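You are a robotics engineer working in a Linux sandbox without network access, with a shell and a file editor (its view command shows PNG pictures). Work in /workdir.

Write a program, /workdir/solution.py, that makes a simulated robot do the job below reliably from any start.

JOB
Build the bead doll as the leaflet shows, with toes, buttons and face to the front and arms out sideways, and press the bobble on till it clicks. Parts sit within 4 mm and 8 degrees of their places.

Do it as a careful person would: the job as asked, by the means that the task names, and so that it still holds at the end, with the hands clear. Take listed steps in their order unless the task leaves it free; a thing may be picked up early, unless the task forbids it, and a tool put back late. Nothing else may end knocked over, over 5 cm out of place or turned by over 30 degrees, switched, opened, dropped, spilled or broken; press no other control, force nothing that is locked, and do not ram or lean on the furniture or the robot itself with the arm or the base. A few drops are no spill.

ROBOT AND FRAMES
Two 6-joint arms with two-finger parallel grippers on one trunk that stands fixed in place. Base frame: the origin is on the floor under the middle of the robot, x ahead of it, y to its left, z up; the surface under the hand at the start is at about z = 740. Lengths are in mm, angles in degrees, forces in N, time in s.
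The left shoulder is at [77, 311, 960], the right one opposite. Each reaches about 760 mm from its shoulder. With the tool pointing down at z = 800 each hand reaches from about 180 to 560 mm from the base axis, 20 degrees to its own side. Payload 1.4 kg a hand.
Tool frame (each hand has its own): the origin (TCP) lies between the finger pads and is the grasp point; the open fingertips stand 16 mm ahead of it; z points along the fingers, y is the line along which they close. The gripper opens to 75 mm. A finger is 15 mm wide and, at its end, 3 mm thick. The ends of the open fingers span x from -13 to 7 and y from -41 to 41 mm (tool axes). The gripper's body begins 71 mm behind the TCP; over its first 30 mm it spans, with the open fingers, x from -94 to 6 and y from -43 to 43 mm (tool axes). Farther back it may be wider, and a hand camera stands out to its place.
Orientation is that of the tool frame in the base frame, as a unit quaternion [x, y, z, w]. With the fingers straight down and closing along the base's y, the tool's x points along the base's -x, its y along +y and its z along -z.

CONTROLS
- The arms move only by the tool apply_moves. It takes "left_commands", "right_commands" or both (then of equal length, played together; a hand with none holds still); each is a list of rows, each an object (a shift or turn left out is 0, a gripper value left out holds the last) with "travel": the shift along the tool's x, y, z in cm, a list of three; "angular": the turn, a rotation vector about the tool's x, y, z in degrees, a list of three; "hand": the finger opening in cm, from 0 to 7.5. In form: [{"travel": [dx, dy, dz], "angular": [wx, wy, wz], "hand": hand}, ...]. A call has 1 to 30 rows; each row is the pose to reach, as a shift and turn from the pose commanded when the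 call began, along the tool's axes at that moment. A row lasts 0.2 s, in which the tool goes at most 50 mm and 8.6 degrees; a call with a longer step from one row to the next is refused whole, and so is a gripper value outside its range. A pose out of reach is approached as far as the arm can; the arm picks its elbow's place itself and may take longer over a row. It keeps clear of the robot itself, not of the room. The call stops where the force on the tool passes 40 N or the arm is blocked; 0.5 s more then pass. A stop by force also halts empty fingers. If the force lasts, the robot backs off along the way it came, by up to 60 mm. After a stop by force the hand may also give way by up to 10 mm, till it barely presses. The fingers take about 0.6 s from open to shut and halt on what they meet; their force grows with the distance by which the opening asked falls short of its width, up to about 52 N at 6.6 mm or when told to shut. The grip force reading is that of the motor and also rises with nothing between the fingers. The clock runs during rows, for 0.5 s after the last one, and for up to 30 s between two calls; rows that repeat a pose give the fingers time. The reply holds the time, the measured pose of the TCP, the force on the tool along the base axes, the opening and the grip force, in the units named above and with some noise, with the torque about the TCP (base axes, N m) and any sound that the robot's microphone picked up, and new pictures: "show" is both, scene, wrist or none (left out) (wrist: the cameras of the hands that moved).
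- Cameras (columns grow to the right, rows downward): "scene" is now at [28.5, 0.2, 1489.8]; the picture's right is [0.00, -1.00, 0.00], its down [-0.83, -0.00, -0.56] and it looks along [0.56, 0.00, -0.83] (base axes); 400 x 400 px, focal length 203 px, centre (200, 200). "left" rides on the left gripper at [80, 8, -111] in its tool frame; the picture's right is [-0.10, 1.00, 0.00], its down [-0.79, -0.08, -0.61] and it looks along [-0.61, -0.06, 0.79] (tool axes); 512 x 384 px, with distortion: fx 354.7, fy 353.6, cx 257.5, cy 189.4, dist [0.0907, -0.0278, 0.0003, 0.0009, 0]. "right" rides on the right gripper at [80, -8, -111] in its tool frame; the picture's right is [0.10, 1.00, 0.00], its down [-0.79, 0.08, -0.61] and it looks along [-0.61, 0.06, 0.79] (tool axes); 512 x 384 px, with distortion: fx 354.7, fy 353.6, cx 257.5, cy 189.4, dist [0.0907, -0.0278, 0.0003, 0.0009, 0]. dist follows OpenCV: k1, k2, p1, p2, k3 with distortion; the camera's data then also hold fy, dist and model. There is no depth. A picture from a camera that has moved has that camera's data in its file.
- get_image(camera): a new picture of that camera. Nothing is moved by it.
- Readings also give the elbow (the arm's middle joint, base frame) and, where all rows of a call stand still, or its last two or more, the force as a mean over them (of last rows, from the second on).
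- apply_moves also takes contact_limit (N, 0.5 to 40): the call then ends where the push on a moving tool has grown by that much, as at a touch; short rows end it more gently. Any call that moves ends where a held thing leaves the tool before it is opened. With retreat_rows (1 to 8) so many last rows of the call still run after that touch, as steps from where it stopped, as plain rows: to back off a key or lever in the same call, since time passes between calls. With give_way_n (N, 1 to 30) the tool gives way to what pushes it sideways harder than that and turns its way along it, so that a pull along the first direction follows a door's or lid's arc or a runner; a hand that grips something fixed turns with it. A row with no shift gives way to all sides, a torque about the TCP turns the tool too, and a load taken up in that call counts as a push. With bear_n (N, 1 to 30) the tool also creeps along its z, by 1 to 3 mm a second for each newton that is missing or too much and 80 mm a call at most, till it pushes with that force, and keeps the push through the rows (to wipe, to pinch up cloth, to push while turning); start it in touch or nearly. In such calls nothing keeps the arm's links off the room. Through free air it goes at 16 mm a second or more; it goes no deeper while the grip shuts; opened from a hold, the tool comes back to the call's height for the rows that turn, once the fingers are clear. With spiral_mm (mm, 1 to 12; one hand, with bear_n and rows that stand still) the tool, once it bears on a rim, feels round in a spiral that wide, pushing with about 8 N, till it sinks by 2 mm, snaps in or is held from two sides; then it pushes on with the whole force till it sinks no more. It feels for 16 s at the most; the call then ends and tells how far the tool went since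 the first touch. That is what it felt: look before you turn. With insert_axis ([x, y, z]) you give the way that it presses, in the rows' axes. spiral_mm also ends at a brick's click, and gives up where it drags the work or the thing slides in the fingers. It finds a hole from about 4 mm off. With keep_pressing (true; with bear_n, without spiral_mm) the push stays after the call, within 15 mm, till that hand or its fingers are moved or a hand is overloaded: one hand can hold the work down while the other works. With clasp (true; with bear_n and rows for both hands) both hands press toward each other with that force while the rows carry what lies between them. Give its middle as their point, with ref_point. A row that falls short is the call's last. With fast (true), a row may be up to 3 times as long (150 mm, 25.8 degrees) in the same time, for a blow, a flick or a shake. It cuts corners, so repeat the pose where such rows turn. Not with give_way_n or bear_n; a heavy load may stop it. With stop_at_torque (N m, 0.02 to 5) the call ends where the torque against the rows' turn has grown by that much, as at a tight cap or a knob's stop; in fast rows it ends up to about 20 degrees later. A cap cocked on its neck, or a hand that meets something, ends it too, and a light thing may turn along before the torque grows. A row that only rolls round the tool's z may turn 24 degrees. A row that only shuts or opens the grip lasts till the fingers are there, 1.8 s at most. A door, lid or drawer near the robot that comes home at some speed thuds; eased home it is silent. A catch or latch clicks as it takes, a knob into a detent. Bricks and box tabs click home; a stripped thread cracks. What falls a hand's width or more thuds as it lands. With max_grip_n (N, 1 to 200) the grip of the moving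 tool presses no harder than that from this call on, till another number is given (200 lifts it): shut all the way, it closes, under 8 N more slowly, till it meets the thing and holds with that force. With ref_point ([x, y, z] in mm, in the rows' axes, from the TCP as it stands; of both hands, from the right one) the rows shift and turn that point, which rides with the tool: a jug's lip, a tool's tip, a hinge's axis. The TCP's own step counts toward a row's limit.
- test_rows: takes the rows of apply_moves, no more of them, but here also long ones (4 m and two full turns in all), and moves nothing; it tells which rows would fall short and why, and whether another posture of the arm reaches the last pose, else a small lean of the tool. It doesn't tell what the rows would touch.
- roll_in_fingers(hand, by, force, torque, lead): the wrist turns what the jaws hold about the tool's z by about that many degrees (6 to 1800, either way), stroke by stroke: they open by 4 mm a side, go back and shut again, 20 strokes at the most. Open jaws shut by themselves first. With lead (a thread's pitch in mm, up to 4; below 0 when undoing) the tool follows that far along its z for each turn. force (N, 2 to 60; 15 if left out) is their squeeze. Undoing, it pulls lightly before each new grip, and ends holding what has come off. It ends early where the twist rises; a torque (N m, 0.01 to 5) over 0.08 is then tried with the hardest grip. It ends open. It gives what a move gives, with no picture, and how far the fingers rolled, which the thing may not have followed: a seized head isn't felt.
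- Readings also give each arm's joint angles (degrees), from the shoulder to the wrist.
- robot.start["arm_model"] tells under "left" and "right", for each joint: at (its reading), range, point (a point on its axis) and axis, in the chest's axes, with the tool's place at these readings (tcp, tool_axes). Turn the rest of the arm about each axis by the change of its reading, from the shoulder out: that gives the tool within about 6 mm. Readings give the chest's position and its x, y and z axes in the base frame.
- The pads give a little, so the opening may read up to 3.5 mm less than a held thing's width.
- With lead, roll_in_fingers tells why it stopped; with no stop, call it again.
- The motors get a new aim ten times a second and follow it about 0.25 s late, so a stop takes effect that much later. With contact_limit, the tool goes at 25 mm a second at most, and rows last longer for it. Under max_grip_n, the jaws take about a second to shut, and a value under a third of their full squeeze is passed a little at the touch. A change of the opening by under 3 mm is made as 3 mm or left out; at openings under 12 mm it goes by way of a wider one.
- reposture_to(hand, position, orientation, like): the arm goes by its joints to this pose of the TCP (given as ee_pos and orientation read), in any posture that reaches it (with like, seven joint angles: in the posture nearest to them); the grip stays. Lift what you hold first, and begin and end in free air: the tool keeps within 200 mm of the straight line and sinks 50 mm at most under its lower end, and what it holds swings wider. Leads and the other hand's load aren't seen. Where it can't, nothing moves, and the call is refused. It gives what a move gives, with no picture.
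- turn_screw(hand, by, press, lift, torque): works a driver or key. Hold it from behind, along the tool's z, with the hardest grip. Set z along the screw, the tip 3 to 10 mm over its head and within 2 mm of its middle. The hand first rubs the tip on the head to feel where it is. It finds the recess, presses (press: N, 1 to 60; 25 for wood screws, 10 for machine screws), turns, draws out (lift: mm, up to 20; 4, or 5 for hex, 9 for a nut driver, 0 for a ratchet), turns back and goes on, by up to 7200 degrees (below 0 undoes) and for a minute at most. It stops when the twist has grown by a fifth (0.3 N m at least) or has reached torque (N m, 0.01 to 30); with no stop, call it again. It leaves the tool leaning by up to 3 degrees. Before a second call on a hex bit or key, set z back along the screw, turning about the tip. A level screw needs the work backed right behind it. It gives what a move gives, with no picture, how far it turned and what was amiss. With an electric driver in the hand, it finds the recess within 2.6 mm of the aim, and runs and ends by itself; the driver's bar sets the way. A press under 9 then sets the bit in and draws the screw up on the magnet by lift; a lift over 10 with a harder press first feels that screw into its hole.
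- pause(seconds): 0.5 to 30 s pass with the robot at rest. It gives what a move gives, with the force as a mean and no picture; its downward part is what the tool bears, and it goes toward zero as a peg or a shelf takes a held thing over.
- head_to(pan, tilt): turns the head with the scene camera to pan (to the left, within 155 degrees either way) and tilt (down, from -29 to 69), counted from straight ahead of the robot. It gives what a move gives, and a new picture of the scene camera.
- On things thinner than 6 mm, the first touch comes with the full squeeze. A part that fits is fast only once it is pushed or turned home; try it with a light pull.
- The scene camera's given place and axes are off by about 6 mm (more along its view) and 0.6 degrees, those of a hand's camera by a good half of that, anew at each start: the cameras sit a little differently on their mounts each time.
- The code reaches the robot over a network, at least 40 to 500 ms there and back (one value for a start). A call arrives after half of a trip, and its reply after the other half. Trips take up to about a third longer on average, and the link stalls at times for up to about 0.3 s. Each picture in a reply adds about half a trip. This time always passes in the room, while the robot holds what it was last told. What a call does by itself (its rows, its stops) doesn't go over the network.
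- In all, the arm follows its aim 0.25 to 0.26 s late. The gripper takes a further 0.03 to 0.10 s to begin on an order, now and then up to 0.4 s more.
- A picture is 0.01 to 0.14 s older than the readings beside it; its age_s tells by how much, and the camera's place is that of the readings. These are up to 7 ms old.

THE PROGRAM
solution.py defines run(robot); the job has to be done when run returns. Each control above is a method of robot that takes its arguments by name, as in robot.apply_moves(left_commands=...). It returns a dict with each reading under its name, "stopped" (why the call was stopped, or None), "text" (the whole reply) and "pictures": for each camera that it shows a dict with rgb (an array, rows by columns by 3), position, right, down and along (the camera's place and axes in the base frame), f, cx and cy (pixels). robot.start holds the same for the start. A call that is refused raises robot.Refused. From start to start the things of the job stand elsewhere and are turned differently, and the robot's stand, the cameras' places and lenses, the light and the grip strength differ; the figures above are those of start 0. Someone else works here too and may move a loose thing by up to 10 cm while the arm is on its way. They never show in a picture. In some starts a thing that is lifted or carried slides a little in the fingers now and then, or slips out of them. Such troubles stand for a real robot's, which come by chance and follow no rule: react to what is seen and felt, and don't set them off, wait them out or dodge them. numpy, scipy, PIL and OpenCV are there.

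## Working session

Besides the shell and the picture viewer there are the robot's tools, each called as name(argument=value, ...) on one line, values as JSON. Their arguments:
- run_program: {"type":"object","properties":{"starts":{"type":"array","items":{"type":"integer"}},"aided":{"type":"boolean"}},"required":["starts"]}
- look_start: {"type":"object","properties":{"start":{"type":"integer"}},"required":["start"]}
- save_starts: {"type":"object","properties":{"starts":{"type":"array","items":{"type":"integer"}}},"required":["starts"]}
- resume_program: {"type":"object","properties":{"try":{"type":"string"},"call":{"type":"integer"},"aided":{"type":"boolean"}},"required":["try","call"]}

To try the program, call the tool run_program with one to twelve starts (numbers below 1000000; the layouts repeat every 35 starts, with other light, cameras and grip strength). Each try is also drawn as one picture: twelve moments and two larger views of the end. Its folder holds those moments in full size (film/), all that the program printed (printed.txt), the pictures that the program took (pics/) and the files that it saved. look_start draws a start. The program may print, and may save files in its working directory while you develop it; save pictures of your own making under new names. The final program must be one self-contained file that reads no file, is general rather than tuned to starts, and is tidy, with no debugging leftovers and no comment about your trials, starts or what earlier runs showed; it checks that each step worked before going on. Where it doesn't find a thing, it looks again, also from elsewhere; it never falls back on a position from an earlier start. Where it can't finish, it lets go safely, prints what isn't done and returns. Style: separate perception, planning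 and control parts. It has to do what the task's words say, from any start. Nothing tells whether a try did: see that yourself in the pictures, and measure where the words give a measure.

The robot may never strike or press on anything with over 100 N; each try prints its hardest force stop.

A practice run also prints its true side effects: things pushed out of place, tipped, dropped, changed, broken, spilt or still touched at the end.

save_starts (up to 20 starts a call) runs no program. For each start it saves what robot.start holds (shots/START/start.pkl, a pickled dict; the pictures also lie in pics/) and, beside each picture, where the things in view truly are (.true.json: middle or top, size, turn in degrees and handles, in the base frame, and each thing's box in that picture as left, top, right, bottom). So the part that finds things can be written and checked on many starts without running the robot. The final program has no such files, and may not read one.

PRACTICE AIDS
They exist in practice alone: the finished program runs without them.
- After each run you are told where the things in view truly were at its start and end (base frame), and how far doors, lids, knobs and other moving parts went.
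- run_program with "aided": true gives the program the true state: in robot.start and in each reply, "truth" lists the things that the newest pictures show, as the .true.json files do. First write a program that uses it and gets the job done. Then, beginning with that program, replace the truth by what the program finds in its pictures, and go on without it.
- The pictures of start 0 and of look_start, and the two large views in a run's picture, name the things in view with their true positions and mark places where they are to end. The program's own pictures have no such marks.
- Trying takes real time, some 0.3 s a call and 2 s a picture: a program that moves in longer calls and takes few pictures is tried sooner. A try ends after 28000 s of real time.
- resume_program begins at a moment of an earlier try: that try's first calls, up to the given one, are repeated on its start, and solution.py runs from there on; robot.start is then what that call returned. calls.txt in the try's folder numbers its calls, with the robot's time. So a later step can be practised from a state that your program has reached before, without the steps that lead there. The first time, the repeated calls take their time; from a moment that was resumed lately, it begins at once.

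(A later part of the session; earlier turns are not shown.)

```bash
cd /workdir; cat src/vision.py
```

```text
from shapes import *
import cv2
from functools import cached_property
# ---- begin
# ======================================================================================
# Perception, part 1: fitting shapes to a picture. Poses here are in the camera's frame.
# ======================================================================================
CONTRAST = np.array([[0.3, 0.3, 0.3], [1, -1, 0], [0.5, 0.5, -1]], np.float32).T


def table_colour(rgb):
    """Samples of the bare table top in a picture: the white balance for all paints."""
    samples = cv2.blur(rgb.astype(np.float32), (5, 5))[::6, ::6].reshape(-1, 3) + 1
    red, blue = np.log(samples[:, 0] / samples[:, 1]), np.log(samples[:, 2] / samples[:, 1])
    return samples[(red > 0.08) & (red < 0.42) & (blue < -0.15) & (blue > -0.55) & (samples[:, 1] > 55)]


def log_colour(colour):
    """How magenta, how warm and how bright a colour is. Shade is warm from the table, which is taken out."""
    colour = np.maximum(colour, 0) + np.float32(0.03)
    red, green, blue = np.moveaxis(np.log(colour), -1, 0)
    bright = np.log(colour.mean(-1))
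    return np.stack([(red + blue) / 2 - green, (red - blue) / 2 + 0.14 * bright, bright], -1)


def likeness(colour, paint):
    """How well a colour suits a paint. In deep shade colours are less sure."""
    magenta, warm, bright = ((colour[..., k] - paint[..., k]) / paint[..., k + 3] for k in range(3))
    gloom = 1 + 0.9 * np.maximum(-1.3 - colour[..., 2], 0)
    return np.exp(-0.25 * ((magenta ** 2 + warm ** 2) / gloom ** 2 + np.maximum(bright, -0.6 * bright / gloom) ** 2))


def sample(image, pixels):
    flat = np.asarray(pixels, np.float32).reshape(-1, pixels.shape[-2], 2)
    values = cv2.remap(image, flat, None, cv2.INTER_LINEAR, borderMode=cv2.BORDER_REPLICATE)
    return values.reshape(pixels.shape[:-1] + image.shape[2:])


class Picture:
    def __init__(self, data, white):
        self.rgb = data["rgb"]
        self.image = cv2.GaussianBlur(self.rgb.astype(np.float32), (0, 0), 0.6) / np.float32(white)
        self.focal = np.array([data["f"], data.get("fy", data["f"])])
        self.centre = np.array([data["cx"], data["cy"]])
        self.distortion = np.array(data.get("dist", np.zeros(5)), float)
        self.size = np.array(self.rgb.shape[1::-1])
        self.paint_maps = {}

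    @cached_property
    def colours(self):
        return log_colour(cv2.GaussianBlur(self.image, (0, 0), 0.7))

    def paint_map(self, name):
        """How surely each pixel shows that paint rather than the table or a rival, from 0 to 255."""
        if name not in self.paint_maps:
            own = likeness(self.colours, np.float32(PAINTS[name]))
            rival = 1.5 * likeness(self.colours, np.float32(PAINTS[RIVALS[name]])) if name in RIVALS else 0
            self.paint_maps[name] = np.uint8(np.minimum(319 * own / (own + self.bare + rival + 0.18), 255))
        return self.paint_maps[name]

    @cached_property
    def bare(self):
        return likeness(self.colours, PAINT_TABLE[-1])

    def project(self, points):
        depth = np.maximum(points[..., 2], 1)
        x, y = points[..., 0] / depth, points[..., 1] / depth
        r = np.minimum(x * x + y * y, 1.6)
        k1, k2, p1, p2, _ = self.distortion
        gain = 1 + k1 * r + k2 * r * r
        return np.stack([x * gain + 2 * p1 * x * y + p2 * (r + 2 * x * x),
                         y * gain + p1 * (r + 2 * y * y) + 2 * p2 * x * y], -1) * self.focal + self.centre

    def rays(self, pixels):
        matrix = np.array([[self.focal[0], 0, self.centre[0]], [0, self.focal[1], self.centre[1]], [0, 0, 1]])
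        flat = cv2.undistortPoints(np.asarray(pixels, float).reshape(-1, 1, 2), matrix, self.distortion)[:, 0]
        return unit(np.c_[flat, np.ones(len(flat))])

    def holds(self, pixels, border=3):
        return ((pixels > border) & (pixels < self.size - 1 - border)).all(-1)

    def flow(self, place, points):
        """Pixel motion of a shape's points for each of the six parts of a step of its pose."""
        seen = apply(place, points)
        lens = np.zeros((len(points), 2, 3))
        lens[:, 0, 0] = lens[:, 1, 1] = 1
        lens[:, :, 2] = -seen[:, :2] / seen[:, 2:]
        lens = lens @ place[:3, :3] * (self.focal[0] / seen[:, 2, None, None])
        return np.concatenate([lens, -np.radians(lens @ skew(points))], -1)


def cast(shapes, rays):
    """For each ray: the distance to the first solid, the number of its shape, and its paint."""
    nearest, owner, paint = np.full(len(rays), np.inf), np.full(len(rays), -1), np.full(len(rays), -1)
    middle = unit(rays.sum(0))
    spread = np.arccos(np.clip((rays @ middle).min(), -1, 1))
    for number, (place, solids) in enumerate(shapes):
        origin, local, towards = -place[:3, 3] @ place[:3, :3], rays @ place[:3, :3], middle @ place[:3, :3]
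        for solid in solids:
            offset = solid.centre - origin
            distance = np.sqrt(offset @ offset)
            if distance > solid.radius and (np.arccos(min(1.0, offset @ towards / distance))
                                            > spread + np.arcsin(solid.radius / distance)):
                continue
            found = solid.hit(origin, local)
            closer = found < nearest
            nearest[closer], owner[closer], paint[closer] = found[closer], number, solid.paint
    return nearest, owner, paint


class Outline:
    """Points on the visible edges of a shape, with the outward normal and the paint of each."""

    def __init__(self, picture, place, solids, others=()):
        rows = [np.zeros((0, 7))]
        for number, solid in enumerate(solids):
            seen = apply(place, solid.corners)
            pixels = picture.project(seen)
            if seen[:, 2].min() < 15 or not picture.holds(pixels, -150).any() or PAINT_NAMES[solid.paint] == "hollow":
                continue
            a = cv2.convexHull((seen[:, :2] / seen[:, 2:]).astype(np.float32) * 350, returnPoints=False).ravel()
            b = np.roll(a, -1)
            side = pixels[b] - pixels[a]
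            length = np.linalg.norm(side, axis=1) + 1e-9
            along = np.r_[0, np.cumsum(length)]
            if along[-1] < 9:
                continue
            count = int(np.clip(along[-1] / 3, 6, 200))
            at = (np.arange(count) + 0.5) * along[-1] / count
            i = np.searchsorted(along, at) - 1
            share = (at - along[i]) / length[i]
            share = (share * seen[a[i], 2] / (share * seen[a[i], 2] + (1 - share) * seen[b[i], 2]))[:, None]
            rows.append(np.c_[solid.corners[a[i]] * (1 - share) + solid.corners[b[i]] * share,
                              side[i, 1] / length[i], -side[i, 0] / length[i],
                              np.full(count, solid.paint), np.full(count, number)])
        rows = np.vstack(rows)
        seen = apply(place, rows[:, :3])
        pixels = picture.project(seen)
        keep = picture.holds(pixels)
        if keep.any():
            rays = picture.rays(pixels[keep] + np.array([-0.6, 0.5, 2.0])[:, None, None] * rows[keep, 3:5])
            found, owner, paint = (v.reshape(3, -1) for v in cast([(place, solids), *others], rays))
            distance, own = np.linalg.norm(seen[keep], axis=1), rows[keep, 5]
            keep[keep] = ((owner[0] == 0) & (paint[0] == own) & (paint[1] != own) & (np.abs(found[0] - distance) < 12)
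                          & (found[1] > distance - 4) & ((owner[2] == 0) | (found[2] > distance - 4)))
        self.points, self.normals, self.pixels = rows[keep, :3], rows[keep, 3:5], pixels[keep]
        self.paints, self.solids = rows[keep, 5:].astype(int).T

    def __len__(self):
        return len(self.points)

    def best_shift(self, picture, spread):
        """The shift in the picture, with the given covariance, that lays the outline best on its paints."""
        reach = np.minimum(3.5 * np.sqrt(np.diag(spread)), 90)
        pitch = max(1.0, reach.max() / 20)
        shifts = np.stack(np.meshgrid(*[np.arange(-(r // pitch), r // pitch + 1) * pitch for r in reach]), -1)
        shifts = shifts.reshape(-1, 2)
        score, thin = np.zeros(len(shifts)), slice(None, None, len(self) // 150 + 1)
        pixels, normals, paints = self.pixels[thin], self.normals[thin] * (1 + pitch / 2), self.paints[thin]
        for paint in set(paints):
            mine, paint_map = paints == paint, picture.paint_map(PAINT_NAMES[paint])
            for sign in (-1, 1):
                score -= sign / 255 * sample(paint_map, shifts[:, None] + (pixels + sign * normals)[mine]).sum(1)
        far = (shifts @ np.linalg.inv(spread + np.eye(2)) * shifts).sum(1)
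        return shifts[np.argmax(score / len(pixels) - 0.006 * far)]

    def edges(self, picture, reach):
        """The edge in the picture next to each point, sought along its normal, and how far it is trusted."""
        steps = np.arange(-2 * reach - 5, 2 * reach + 6) / 2
        line = self.pixels[:, None] + steps[:, None] * self.normals[:, None]
        tangent = (self.normals[:, ::-1] * [1, -1])[:, None]
        profile = sum(sample(picture.image, line + k * tangent) for k in (-1, 0, 1)) / 3
        steps = steps[5:-5]

        def around(*offsets):
            return sum(profile[:, 5 + k:5 + k + len(steps)] for k in offsets) / len(offsets)

        strength = np.linalg.norm((around(1, 2) - around(-1, -2)) @ CONTRAST, axis=-1)
        inner, outer = (likeness(log_colour(around(3 * s, 4 * s)), PAINT_TABLE[self.paints, None]) for s in (-1, 1))
        peak = np.zeros(strength.shape, bool)
        peak[:, 1:-1] = (strength[:, 1:-1] >= strength[:, :-2]) & (strength[:, 1:-1] > strength[:, 2:])
        score = (peak * np.sqrt(strength) * (inner + 0.03) / (inner + outer + 0.06) * (inner + 0.15)
                 * np.exp(-0.5 * (steps / reach) ** 2))
        i, k = np.arange(len(self)), np.clip(score.argmax(1), 1, len(steps) - 2)
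        before, top, after = strength[i, k - 1], strength[i, k], strength[i, k + 1]
        offset = steps[k] + 0.25 * np.clip((before - after) / np.minimum(before - 2 * top + after, -1e-6), -1, 1)
        trust = (score[i, k] > 0) * top ** 2 / (top ** 2 + 0.06 ** 2) * np.clip(inner[i, k] * 4, 0, 1)
        return self.pixels + offset[:, None] * self.normals, trust


class Fit:
    """A shape fitted to a picture, from an expected pose and the covariance of a step from it."""

    def __init__(self, picture, expected, spread, solids, others=()):
        self.place, self.quality, self.count = expected, 0.0, 0
        outline = Outline(picture, expected, solids, others)
        if len(outline) < 8:
            return
        flow = picture.flow(expected, outline.points.mean(0)[None])[0]
        drift = flow @ spread @ flow.T
        step = np.zeros(6)
        if np.trace(drift) > 2:
            step = spread @ flow.T @ np.linalg.solve(drift + np.eye(2), outline.best_shift(picture, drift))
        for reach in (5, 3, 2):
            self.place = nudged(expected, step)
            outline = Outline(picture, self.place, solids, others)
            if len(outline) < 8:
                return
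            targets, trust = outline.edges(picture, reach)
            for _ in range(3):
                miss = ((targets - picture.project(apply(self.place, outline.points))) * outline.normals).sum(1)
                slope = np.einsum("ni,nij->nj", outline.normals, picture.flow(self.place, outline.points))
                weight = trust / (1 + (miss / (0.3 * reach)) ** 2) / (0.45 * reach) ** 2
                self.weigh(slope, miss, weight)
                step = spread @ np.linalg.solve(self.information @ spread + np.eye(6), self.pull + self.information @ step)
                self.linearised, self.place = self.place, nudged(expected, step)
        self.outline, self.count = outline, len(outline)
        self.agreement = trust * (np.abs(miss) < 1.2)
        self.quality = float(self.agreement.mean())

    def weigh(self, slope, miss, weight):
        """Normal equations of the step, allowing for edges that all lie a little too far in or out."""
        common = weight @ slope
        share = 1 / (weight.sum() + 0.35 ** -2)
        self.information = slope.T @ (slope * weight[:, None]) - share * np.outer(common, common)
        self.pull = (weight * miss) @ slope - share * common * (weight @ miss)
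```

```bash
cd /workdir; cat src/world.py
```

```text
from vision import *
# ---- begin
# ======================================================================================
# Perception, part 2: one Kalman filter for the errors of both arms and the poses of all parts
# ======================================================================================
def spread_of(across, upward, tilt, yaw):
    return np.diag([across, across, upward, tilt, tilt, yaw]) ** 2.0


def own_step(place):
    """The step of a pose along its own axes, for a shift of the room and a turn of it about the origin."""
    back = place[:3, :3].T
    return np.block([[back, -np.radians(back @ skew(place[:3, 3]))], [np.zeros((3, 3)), back]])


class Body:
    """A part. Its pose is in the room's frame, or in the tool's frame while a hand holds it."""

    seat, urgency = None, 0.0  # DEV

    def __init__(self, kind, slot):
        self.kind, self.slot = kind, slot
        self.place = self.holder = None
        self.mounted = self.fallen = self.aloft = False
        self.width, self.lay, self.troubles, self.corrections = 0.0, np.eye(3), [], 0
        self.forget()

    def forget(self):
        self.faced, self.examined, self.sought = self.kind not in MARKED, False, False
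        self.votes = np.zeros(len(YAWS))
        self.seen_from, self.misses, self.seat, self.urgency = [], 0, None, 0.0

    @property
    def solids(self):
        return SHAPES[self.kind] if self.faced else plain(self.kind)

    @property
    def front(self):
        """The likeliest turn from the part's frame to its front."""
        if self.faced:
            return 0.0
        return YAWS[np.where((YAWS % 180 == 0) | (self.kind != "bodice"), self.votes, -np.inf).argmax()]

    @property
    def confirmed(self):
        """Seen from places far enough apart to rule out a look-alike at another height."""
        return not self.misses and len(self.seen_from) > 1 and np.ptp(self.seen_from, axis=0).max() > 40


class Calibration:
    """Where the tool and the camera of one arm truly are, given its joint readings."""

    BASE, OFFSET, SCALE, SAG, MOUNT, LOCAL = (slice(6 * k, 6 * k + 6) for k in range(6))
    SPREAD = np.array([6, 6, 6, 0.5, 0.8, 0.5, 0.6, 0.8, 0.8, 3.2, 2.4, 2.6, *[0.007] * 6,
                       0, 0.06, 0.1, 0.3, 0.5, 0.5, 2, 2, 4.5, 0.3, 0.3, 0.3, 0.07, 0.07, 0.1, 0.15, 0.15, 0.15])
    USUAL = np.array([20.0, 40.0, 70.0, 50.0, 90.0, 0.0])

    def __init__(self, start, side, first):
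        self.chain = Chain(start, side)
        data = start["pictures"][side]
        axes = rotation(rotation_vector(np.c_[data["right"], data["down"], data["along"]]))
        self.nominal_mount = inverse(self.chain.tool) @ pose(data["position"], axes)
        self.values = np.zeros(len(self.SPREAD))
        self.values[4] = -1.0
        self.slot = slice(first, first + len(self.SPREAD))
        self.q, self.opening = self.chain.home, start[side + "_width"]

    @classmethod
    def covariance(cls):
        """An offset of the wrist's pitch turns the hand about the fingertips more than it shifts them."""
        factor = np.diag(cls.SPREAD)
        factor[0, 9] = 4.0 * cls.SPREAD[9]
        return factor @ factor.T

    def bend(self, q):
        v = self.values
        return v[self.OFFSET] + v[self.SCALE] * (q - self.USUAL) + v[self.SAG] * self.chain.load(q) + v[self.LOCAL]

    def base(self):
        pivot = pose(self.chain.base)
        return nudged(pivot, self.values[self.BASE]) @ inverse(pivot)

    def mount(self):
        return nudged(self.nominal_mount, self.values[self.MOUNT])

    def tool(self, q=None):
        q = self.q if q is None else q
        return self.base() @ self.chain.pose(q + self.bend(q))

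    def camera(self):
        return self.tool() @ self.mount()

    def posture(self, tools):
        """The joint readings at which the tool truly has these poses, and their room to the joints' limits."""
        q, room = self.chain.solve(inverse(self.base()) @ tools)
        near = np.minimum(room, self.chain.room(q) + 10) > 0
        q[near] -= self.bend(q[near] - self.bend(q[near]))
        return q, np.minimum(room, self.chain.room(q))

    def twists(self, camera):
        """How the tool, or the camera, moves in the room with each value: shift at the origin, and turn."""
        def about(points, axes):
            return np.hstack([np.radians(np.cross(points, axes)), axes]).T

        def free(frame):
            axes = frame[:3, :3].T
            return np.hstack([np.hstack([axes, np.zeros((3, 3))]).T, about(frame[:3, 3], axes)])

        base = self.base()
        _, points, axes = self.chain.forward(self.q + self.bend(self.q))
        joints = about(apply(base, points), axes @ base[:3, :3].T)
        return np.hstack([free(base @ pose(self.chain.base)), joints, joints * (self.q - self.USUAL),
                          joints * self.chain.load(self.q), free(self.camera()) * camera, joints])


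class World:
    FLOOR = np.diag([0.1, 0.1, 0.1, 0.4, 0.4, 0.4]) ** 2

    def __init__(self, start):
        size = len(Calibration.SPREAD)
        self.arms = {side: Calibration(start, side, k * size) for k, side in enumerate(SIDES)}
        self.covariance = np.kron(np.eye(2), Calibration.covariance())
        self.bodies = []

    def of_kind(self, kind):
        return [body for body in self.bodies if body.kind == kind]

    def held_by(self, side):
        return next((body for body in self.bodies if body.holder == side), None)

    def pose_of(self, body):
        return body.place if body.holder is None else self.arms[body.holder].tool() @ body.place

    def add(self, kind, place, spread):
        size = len(self.covariance)
        self.covariance = np.pad(self.covariance, (0, 6))
        self.bodies.append(Body(kind, slice(size, size + 6)))
        self.put(self.bodies[-1], place, spread)
        return self.bodies[-1]

    def put(self, body, place, spread, holder=None):
        """Forget what was known of a part's pose. The spread is along the room's axes."""
        body.place, body.holder = place, holder
        self.covariance[body.slot] = self.covariance[:, body.slot] = 0
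        self.loosen([body], spread)

    def remove(self, body):
        self.bodies.remove(body)
        keep = np.delete(np.arange(len(self.covariance)), body.slot)
        self.covariance = self.covariance[np.ix_(keep, keep)]
        for number, other in enumerate(self.bodies[::-1]):
            other.slot = slice(len(keep) - 6 * number - 6, len(keep) - 6 * number)

    def loosen(self, bodies, spread, frame=None):
        """Some parts may have moved as one, about the first one's origin or along the axes of a frame."""
        frame = pose(self.pose_of(bodies[0])[:3, 3]) if frame is None else frame
        slope = np.zeros((len(self.covariance), 6))
        for body in bodies:
            slope[body.slot] = own_step(inverse(frame) @ self.pose_of(body))
        self.covariance += slope @ spread @ slope.T

    def transfer(self, body, holder):
        """A hand takes a part, or lets it go, without moving it."""
        side, place = holder or body.holder, self.pose_of(body)
        change = np.eye(len(self.covariance))
        change[body.slot, self.arms[side].slot] = (-1 if holder else 1) * own_step(place) @ self.arms[side].twists(False)
        self.covariance = change @ self.covariance @ change.T
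        body.place, body.holder = inverse(self.arms[side].tool()) @ place if holder else place, holder

    def constrain(self, misfit, bodies, tolerances):
        """Take in that a function of these parts' poses is zero, within the tolerances."""
        now, slope = misfit(*[body.place for body in bodies]), np.zeros((len(tolerances), len(self.covariance)))
        for body in bodies:
            for column, step in enumerate(np.eye(6) * 0.01, body.slot.start):
                places = [nudged(other.place, step) if other is body else other.place for other in bodies]
                slope[:, column] = (misfit(*places) - now) / 0.01
        gain = np.linalg.solve(slope @ self.covariance @ slope.T + np.diag(tolerances) ** 2, slope @ self.covariance).T
        self.correct(-gain @ now)
        self.covariance -= gain @ (slope @ self.covariance)

    def correct(self, change):
        for arm in self.arms.values():
            arm.values += change[arm.slot]
        for body in self.bodies:
            body.place = nudged(body.place, change[body.slot])

    def spin(self, body, angle, doubt):
        """Turn a part's frame about its axis, to where its front has been found."""
        change = np.eye(len(self.covariance))
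        change[body.slot, body.slot] = np.kron(np.eye(2), turn(Z, -angle))
        body.place, self.covariance = body.place @ upright((0, 0, 0), angle), change @ self.covariance @ change.T
        last = body.slot.stop - 1
        self.covariance[last] = self.covariance[:, last] = 0
        self.covariance[last, last] = doubt ** 2

    def move_arm(self, side, q, opening):
        """The arm is at a new posture: the part of its error that no model explains has changed a little."""
        arm = self.arms[side]
        kept = np.exp(-(np.linalg.norm(q - arm.q) / 35) ** 1.3)
        local = np.arange(len(self.covariance))[arm.slot][arm.LOCAL]
        arm.values[arm.LOCAL] *= kept
        self.covariance[local] *= kept
        self.covariance[:, local] *= kept
        self.covariance[local, local] += (1 - kept ** 2) * arm.SPREAD[arm.LOCAL] ** 2
        arm.q, arm.opening = q, opening

    def slope(self, side, place, holder=None, slot=None):
        """How a pose seen by a camera changes with the state, as a step along its own axes."""
        to_own = own_step(place)
        slope = np.zeros((6, len(self.covariance)))
        slope[:, self.arms[side].slot] -= to_own @ self.arms[side].twists(True)
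        if holder is not None:
            slope[:, self.arms[holder].slot] += to_own @ self.arms[holder].twists(False)
        if slot is not None:
            slope[:, slot] += np.eye(6)
        return slope

    def expect(self, side, body):
        """A part's pose in a camera's frame, and its slope. A body of None stands for that hand's fingers."""
        if body is None:
            place, slope = self.arms[side].tool(), self.slope(side, self.arms[side].tool(), side)
        else:
            place, slope = self.pose_of(body), self.slope(side, self.pose_of(body), body.holder, body.slot)
        return inverse(self.arms[side].camera()) @ place, slope

    def spread_seen(self, side, body):
        place, slope = self.expect(side, body)
        return place, slope @ self.covariance @ slope.T + self.FLOOR

    def surprise(self, side, body, fit):
        """Squared Mahalanobis distance between a fit and what was expected."""
        place, spread = self.spread_seen(side, body)
        step = step_between(place, fit.place)
        return step @ np.linalg.solve(np.eye(6) + fit.information @ spread, fit.information @ step)

    def absorb(self, side, body, fit):
        """Update the state with a fit, relinearising once."""
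        soften = np.linalg.inv(np.eye(6) + fit.information @ self.FLOOR)
        information, pull = soften @ fit.information, soften @ fit.pull
        done = np.zeros(len(self.covariance))
        for _ in range(2):
            place, slope = self.expect(side, body)
            gain = self.covariance @ slope.T @ np.linalg.inv(information @ slope @ self.covariance @ slope.T + np.eye(6))
            change = gain @ (pull + information @ (step_between(place, fit.linearised) + slope @ done)) - done
            done += change
            self.correct(change)
        self.covariance -= gain @ (information @ slope @ self.covariance)
        self.covariance = (self.covariance + self.covariance.T) / 2
```

```bash
cd /workdir; cat src/scene.py
```

```text
from world import *
# ---- begin
# ======================================================================================
# Perception, part 3: finding the parts, following them, and telling which way they face
# ======================================================================================
def silhouette(picture, place, solids, corner, size):
    mask = np.zeros(size[::-1], np.uint8)
    for solid in solids:
        seen = apply(place, solid.corners)
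        seen = seen[seen[:, 2] > 8]
        if len(seen) > 2:
            pixels = np.clip(picture.project(seen) - corner, -2000, 2000)
            cv2.fillConvexPoly(mask, cv2.convexHull(np.int32(pixels * 8)), 1, shift=3)
    return mask


def window(image, corner, size):
    return cv2.warpAffine(image.astype(np.float32), np.c_[np.eye(2), -corner], (size, size))


def in_own_axes(place, spread):
    axes = np.kron(np.eye(2), place[:3, :3])
    return axes.T @ spread @ axes


def resting_spread(kind, fallen, across):
    """How far a part may be from one of its attitudes. An arm hangs loosely on its post."""
    if fallen:
        return spread_of(across, 6, 14, 12)
    return spread_of(across, *((0.8, 2.5) if kind == "arm" else (0.15, 0.15)), 10 * (kind in SHAPED))


class Sighting:
    """One picture of a hand's camera, set against what is known of the room."""

    def __init__(self, world, side, picture, stance):
        self.world, self.side, self.picture, self.stance = world, side, picture, stance
        self.fits, self.kind_maps = {}, {}

    def enter(self):
        """Put the arms of the filter where they were when the picture was taken."""
        for side, (q, opening) in self.stance.items():
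            self.world.move_arm(side, q, opening)
        self.aim()

    def aim(self):
        self.camera = self.world.arms[self.side].camera()
        self.view = inverse(self.camera)
        self.hands = [(self.view @ arm.tool(), finger_shape(round(arm.opening, 1)) + palm_shape(round(arm.opening)))
                      for arm in self.world.arms.values()]

    def others(self, body=None):
        return self.hands + [(self.view @ self.world.pose_of(other), other.solids) for other in self.world.bodies
                             if other is not body and not other.misses]

    @cached_property
    def open_view(self):
        """The pixels that no hand hides."""
        hidden = sum(silhouette(self.picture, place, solids, 0, self.picture.size) for place, solids in self.hands)
        return cv2.dilate(hidden, np.ones((5, 5), np.uint8)) == 0

    def kind_map(self, kind):
        """How surely each pixel shows the bulk of that kind, from 0 to 255."""
        if kind not in self.kind_maps:
            maps = [self.picture.paint_map(name) for name in KINDS[kind].paints if name != "black"]
            gap = 7 if kind in ("stocking", "plinth", "rest") else 3
            self.kind_maps[kind] = cv2.morphologyEx(np.max(maps, 0), cv2.MORPH_CLOSE, np.ones((gap, gap)))
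        return self.kind_maps[kind]

    def shows(self, kind, place):
        middle = apply(place, middle_of(kind)[None])[0]
        return middle[2] > 30 and self.picture.holds(self.picture.project(middle), -60 * 350 / middle[2])

    def filled(self, kind, place, others):
        """The share of a part that is in plain view, and the shares of that which show its paints and bare table."""
        mask = silhouette(self.picture, place, bulk(kind), -100, self.picture.size + 200)
        pixels = np.argwhere(mask[100:-100, 100:-100])[:, ::-1]
        if len(pixels) < 30:
            return 0.0, 0.0, 0.0
        share, pixels = len(pixels) / mask.sum(), pixels[::len(pixels) // 150 + 1]
        free = cast([(place, bulk(kind)), *others], self.picture.rays(pixels))[1] <= 0
        if free.sum() < 8:
            return 0.0, 0.0, 0.0
        columns, rows = pixels[free].T
        bare, lit = self.picture.bare[rows, columns] > 0.3, 0.2 + (self.picture.colours[rows, columns, 2] > -2.3)
        return share * free.mean(), np.average(self.kind_map(kind)[rows, columns], weights=lit) / 255, bare.mean()

    def fit(self, kind, solids, place, spread, others, sure=False):
        """The fit of a part, if the picture bears it out. If it is sure to be there, a peg of it is enough."""
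        fit = Fit(self.picture, place, spread, solids, others)
        if fit.count >= 10 and fit.quality > 0.35:
            if (sure and fit.count >= 20 and fit.quality > 0.5) or self.filled(kind, fit.place, others)[1] > 0.38:
                return fit

    def follow_fingers(self):
        opening = self.world.arms[self.side].opening
        place, spread = self.world.spread_seen(self.side, None)
        fit = Fit(self.picture, place, spread, finger_shape(round(opening, 1)), [(place, palm_shape(round(opening)))])
        if fit.quality > 0.5 and self.world.surprise(self.side, None, fit) < 25:
            self.world.absorb(self.side, None, fit)
            self.aim()

    def follow(self, body, hint=None):
        """Correct the filter by a part's place in the picture, or note that the part is not where it should be."""
        place, spread = self.world.spread_seen(self.side, body)
        if hint is not None:
            place, spread = self.view @ hint, in_own_axes(hint, spread_of(2, 2, 2, 4))
        if not self.shows(body.kind, place) and not body.mounted:
            return
        others = self.others(body)
        fit = self.fit(body.kind, body.solids, place, spread, others, body.mounted or bool(body.holder))
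        if fit and fit.quality > 0.45 and 30 < self.world.surprise(self.side, body, fit) and not body.holder:
            self.world.loosen([body], spread_of(0.8, 0.1, 0.1, 1.5))
        if fit and self.world.surprise(self.side, body, fit) < 30:
            self.world.absorb(self.side, body, fit)
            self.aim()
            self.fits[body], body.misses = fit, 0
            body.seen_from.append(self.camera[:3, 3])
        else:
            share, painted, bare = self.filled(body.kind, place, others)
            near = place[2, 3] < 260 and share > 0.9
            body.misses += share > 0.6 and (bare > (0.12 if near else 0.3) or painted < 0.25 or (near and bool(body.holder)))

    def take_in(self):
        self.enter()
        self.fits = {}
        self.follow_fingers()
        for body in sorted(self.world.bodies, key=lambda body: (body.misses, list(KINDS).index(body.kind))):
            self.follow(body)

    def vote(self, body):
        """Gather votes on where a part's front is."""
        places = self.fits[body].place @ upright((0, 0, 0), YAWS)
        body.votes += self.outline_votes(body, places) if body.kind == "wig" else self.mark_votes(body, places)

    def mark_votes(self, body, places):
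        """For each pose: how well the marks that would be in view stand out from what surrounds them."""
        marks = [solid for solid in SHAPES[body.kind] if solid.mark]
        centres = np.array([solid.centre for solid in marks] or [(x, 0, z) for x in (-15, 15) for z in (19, 25, 31, 37)])
        paints = [solid.paint for solid in marks] or PAINT_NAMES.index("beech")
        seen, normals = apply(places, centres), unit(centres * [1, 1, 0]) @ np.swapaxes(places[:, :3, :3], 1, 2)
        pixels, distance = self.picture.project(seen), np.linalg.norm(seen, axis=-1)
        facing = np.clip(-(normals * unit(seen)).sum(-1) * 2.5 - 0.4, 0, 1) if marks else 1
        clear = cast(self.others(body), unit(seen).reshape(-1, 3))[0].reshape(distance.shape) > distance
        clear &= self.picture.holds(pixels, 8)
        size = 2.0 * self.picture.focal[0] / distance.mean()
        inner, outer = (cv2.GaussianBlur(self.picture.colours, (0, 0), size * k) for k in (0.35, 1.6))
        towards = PAINT_TABLE[paints, :3] - PAINT_TABLE[bulk(body.kind)[0].paint, :3]
        stress = np.array([3.0, 2.0, 0.6])
        contrast = (sample(inner - outer, pixels) * stress ** 2 * towards).sum(-1) / ((stress * towards) ** 2).sum(-1)
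        return (facing * clear * np.clip(contrast * 12 - 0.6, -0.6, 1)).sum(1) * min(1.0, size / 2.5)

    def outline_votes(self, body, places):
        """For each pose: how well the silhouette covers the part's paint."""
        middle = apply(places[0], middle_of(body.kind)[None])[0]
        half = int(40 * self.picture.focal[0] / middle[2])
        corner = np.int32(self.picture.project(middle)) - half
        gain = window(self.open_view * (self.kind_map(body.kind) / 255 - 0.5), corner, 2 * half)
        masks = [silhouette(self.picture, place, bulk(body.kind), corner, (2 * half,) * 2) for place in places]
        return (np.array(masks) * gain).sum((1, 2)) * 4 / half

    def unexplained(self):
        mask = np.zeros(self.picture.size[::-1], np.uint8)
        for body in self.fits:
            if body in self.world.bodies:
                mask |= silhouette(self.picture, self.fits[body].place, bulk(body.kind), 0, self.picture.size)
        return self.open_view & (cv2.dilate(mask, np.ones((3, 3), np.uint8)) == 0)

    def patches(self, kind, free):
        """Patches of a kind's main paint that are about its size: their middles and their depths."""
        main = KINDS[kind].paints[0]
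        mask = free & ((self.kind_map(kind) if kind == "stocking" else self.picture.paint_map(main)) > 127)
        mask = cv2.morphologyEx(np.uint8(mask), cv2.MORPH_OPEN, np.ones((3, 3)))
        _, _, stats, centres = cv2.connectedComponentsWithStats(mask)
        sizes = np.sort(np.ptp(np.vstack([solid.corners for solid in bulk(kind) if PAINT_NAMES[solid.paint] == main]), axis=0))
        for area, centre in zip(stats[1:, cv2.CC_STAT_AREA], centres[1:]):
            ray = self.picture.rays(centre)[0]
            distance = (TABLE + 20 - self.camera[2, 3]) / min(self.camera[2, :3] @ ray, -1e-3)
            x, y, _ = apply(self.camera, distance * ray[None])[0]
            area *= (distance / self.picture.focal[0]) ** 2 * ray[2] ** 3
            if distance < 640 and 120 < x < 800 and -420 < y < 560:
                if 0.2 * sizes[0] * sizes[1] < area < 2.6 * sizes[1] * sizes[2]:
                    yield centre, distance * ray[2]

    def laid(self, attitude, point, pixel):
        """The pose on the table in which that point of a part is seen at that pixel."""
        ray = self.camera[:3, :3] @ self.picture.rays(pixel)[0]
        anchor = apply(attitude, point[None])[0] - self.camera[:3, 3]
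        return shifted(attitude, ray * anchor[2] / min(ray[2], -0.05) - anchor)

    def guesses(self, kind, tumbled):
        """Poses in which a part would cover a patch of its paint, as (overlap, fallen, pose)."""
        unexplained = self.unexplained()
        reach = max(np.linalg.norm(solid.corners - middle_of(kind), axis=1).max() for solid in bulk(kind))
        point = bulk(kind)[0].centre if kind == "arm" else middle_of(kind)
        for centre, depth in self.patches(kind, unexplained):
            half = int((1.8 if kind == "arm" else 1.3) * reach * self.picture.focal[0] / depth) + 4
            slack, corner = half // (8 if kind == "arm" else 2), np.int32(centre) - half
            free = window(unexplained, corner - slack, 2 * (half + slack))
            paint = window(self.kind_map(kind), corner - slack, 2 * (half + slack)) * free / 255
            for number, attitude in enumerate(attitudes(kind)[:None if tumbled else 1]):
                yaws = np.arange(0, 360 if number else KINDS[kind].period, 15.0) if number or kind in SHAPED else [0.0]
                best = (0,)
                for turned in upright(TABLE * Z, yaws) @ attitude:
                    place = self.view @ self.laid(turned, point, centre)
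                    mask = np.float32(silhouette(self.picture, place, bulk(kind), corner, (2 * half,) * 2))
                    _, score, _, at = cv2.minMaxLoc(cv2.matchTemplate(paint - 0.4 * free, mask, cv2.TM_CCORR))
                    if score > best[0]:
                        best = (score, turned, mask, *at)
                if best[0]:
                    _, turned, mask, column, row = best
                    mask = np.pad(mask, ((row, 2 * slack - row), (column, 2 * slack - column)))
                    around = cv2.dilate(mask, np.ones((half // 3 | 1,) * 2)) - mask
                    overlap = (mask * paint).sum() / ((mask * free).sum() + (around * paint).sum())
                    if overlap > 0.36 and (mask * free).sum() > 0.55 * mask.sum():
                        yield overlap, number > 0, self.laid(turned, point, centre + [column - slack, row - slack])


class Find:
    """A guess at a part, tried against several pictures, the first being the one it came from."""

    SHAKE = np.diag([1.3, 1.3, 1.3, 0.4, 0.4, 0.4]) ** 2

    def __init__(self, kind, fallen, place, sightings, spread=None):
        self.kind, self.fallen, self.place, self.score, self.views = kind, fallen, place, 0.0, 0
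        self.spread = resting_spread(kind, fallen, 4) if spread is None else spread
        spread, solids = in_own_axes(place, self.spread), plain(kind)
        for sighting in sightings:
            expected = sighting.view @ self.place
            if not sighting.shows(kind, expected):
                continue
            others = sighting.others()
            fit = sighting.fit(kind, solids, expected, spread + self.SHAKE, others)
            if fit:
                information = np.linalg.solve(np.eye(6) + fit.information @ self.SHAKE, fit.information)
                gain = spread @ np.linalg.solve(np.eye(6) + information @ spread, information)
                self.place, spread = nudged(self.place, gain @ step_between(expected, fit.place)), spread - gain @ spread
                self.score += fit.count * (fit.quality - 0.35) * (0.85 if fallen else 1)
                self.views += 1
            elif sighting.filled(kind, expected, others)[0] > 0.6:
                self.score -= 10
            if self.score <= 0:
                return

    @property
    def middle(self):
        return apply(self.place, middle_of(self.kind)[None])[0]


class Scene:
    """Everything that the hands' cameras have seen."""

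    LANDMARKS = ("skirt", "hat", "wig", "bodice", "plinth", "flounce", "sash", "ruff")

    def __init__(self, start):
        self.world = World(start)
        self.table_samples = {side: [] for side in SIDES}

    def learn_light(self, side, data):
        self.table_samples[side].append(table_colour(data["rgb"]))

    def sighting(self, side, data, stance):
        white = np.median(np.vstack(self.table_samples[side]), axis=0)
        return Sighting(self.world, side, Picture(data, white), stance)

    def search(self, wanted, sightings, tumbled=(), haunts=None):
        """The best finds, so many of each kind at most, no two at one place. Haunts are poses on pegs to try as well."""
        guesses = [(overlap, kind, fallen, place, sighting) for sighting in sightings for kind in wanted
                   for overlap, fallen, place in sighting.guesses(kind, kind in tumbled)]
        finds = [Find(kind, False, place, sightings[-2:][::order], spread_of(1, 3, 3, 12)) for order in (1, -1)
                 for kind, places in (haunts or {}).items() for place in places
                 if all(body.misses or np.linalg.norm(body.place[:2, 3] - place[:2, 3]) > 8
                        for body in self.world.of_kind(kind))]
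        for _, kind, fallen, place, source in sorted(guesses, key=lambda guess: -guess[0]):
            middle = apply(place, middle_of(kind)[None])[0]
            tried = [find for find in finds if find.kind == kind and np.linalg.norm(find.middle - middle) < 12]
            if sum(find.score > 0 for find in tried) < (8 if fallen else 3 if kind in SHAPED else 2):
                others = sorted(sightings, key=lambda s: (s is not source) * np.linalg.norm(s.camera[:3, 3] - middle))
                finds.append(Find(kind, fallen, place, others))
        chosen = []
        for find in sorted(finds, key=lambda find: (find.views < 2, -find.score)):
            if (find.score > 6 and sum(other.kind == find.kind for other in chosen) < wanted[find.kind]
                    and all(not self.clash(find, other) for other in chosen)):
                chosen.append(find)
        return chosen

    @staticmethod
    def clash(a, b):
        """Whether two finds claim the same room. An arm may lie on other things."""
        if (a.kind == "arm") != (b.kind == "arm") and "bodice" not in (a.kind, b.kind):
            return False
        return np.linalg.norm(a.middle - b.middle) < (60 if {a.kind, b.kind} & {"plinth", "rest"} else 24)

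    def calibrate(self, sightings):
        """Learn the arms' errors from the parts that are easiest to tell, picture by picture."""
        for sighting in sightings:
            sighting.take_in()
            wanted = {kind: 1 for kind in self.LANDMARKS if not any(body.kind == kind for body in sighting.fits)}
            for find in self.search(wanted, [sighting]):
                for body in self.world.of_kind(find.kind):
                    sighting.follow(body, find.place)
                if find.score > 10 and not any(body.kind == find.kind for body in sighting.fits):
                    body = self.world.add(find.kind, find.place, resting_spread(find.kind, False, 30))
                    sighting.follow(body, find.place)
        for body in self.world.bodies[::-1]:
            self.world.remove(body)
        self.world.covariance *= 4

    def wanted(self):
        counts = {kind: KINDS[kind].count - sum(body.mounted or not body.misses or body.holder is not None
                                                for body in self.world.of_kind(kind)) for kind in KINDS}
        return {kind: count for kind, count in counts.items() if count > 0}

    def take_stock(self, sightings, tumbled=(), haunts=None):
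        """Find the parts that are missing or have been moved, from pictures between which nothing has moved."""
        for sighting in sightings:
            sighting.enter()
        found = []
        for find in self.search(self.wanted(), sightings, ("arm", *tumbled), haunts):
            if find.views < 2 and find.score < 10:
                continue
            lost = [body for body in self.world.of_kind(find.kind) if body.misses and not body.mounted and not body.holder]
            if lost:
                body = min(lost, key=lambda body: np.linalg.norm(body.place[:3, 3] - find.place[:3, 3]))
                self.world.put(body, find.place, find.spread)
                body.forget()
            else:
                body = self.world.add(find.kind, find.place, find.spread)
            body.fallen = find.fallen
            found.append(body)
        if found:
            self.take_in(sightings)
        return found

    def take_in(self, sightings):
        voters = [body for body in self.world.bodies if body.kind in MARKED and not body.holder
                  and not (body.faced and body.mounted and body.kind in ("plinth", "skirt"))]
        for sighting in sightings:
            sighting.take_in()
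            for body in voters:
                if body in sighting.fits:
                    sighting.vote(body)
        for body in voters:
            self.count_votes(body)

    def count_votes(self, body):
        """Turn a part's frame to its front once the votes agree on it."""
        votes = np.where(YAWS % 180 == 0, body.votes, -np.inf) if body.kind == "bodice" else body.votes
        best, period = votes.argmax(), KINDS[body.kind].period
        rivals = np.abs((YAWS - YAWS[best] + period / 2) % period - period / 2) > 22
        if votes[best] > votes[rivals].max() + 2 and (votes[best] > 1.5 or body.kind in ("bodice", "wig")):
            if not body.faced or votes[best] > votes[[-1, 0, 1]].max() + 2:
                self.world.spin(body, YAWS[best], 2.0 if body.kind == "bodice" else 4.0)
                body.votes, body.faced = np.roll(body.votes, -best), True
```

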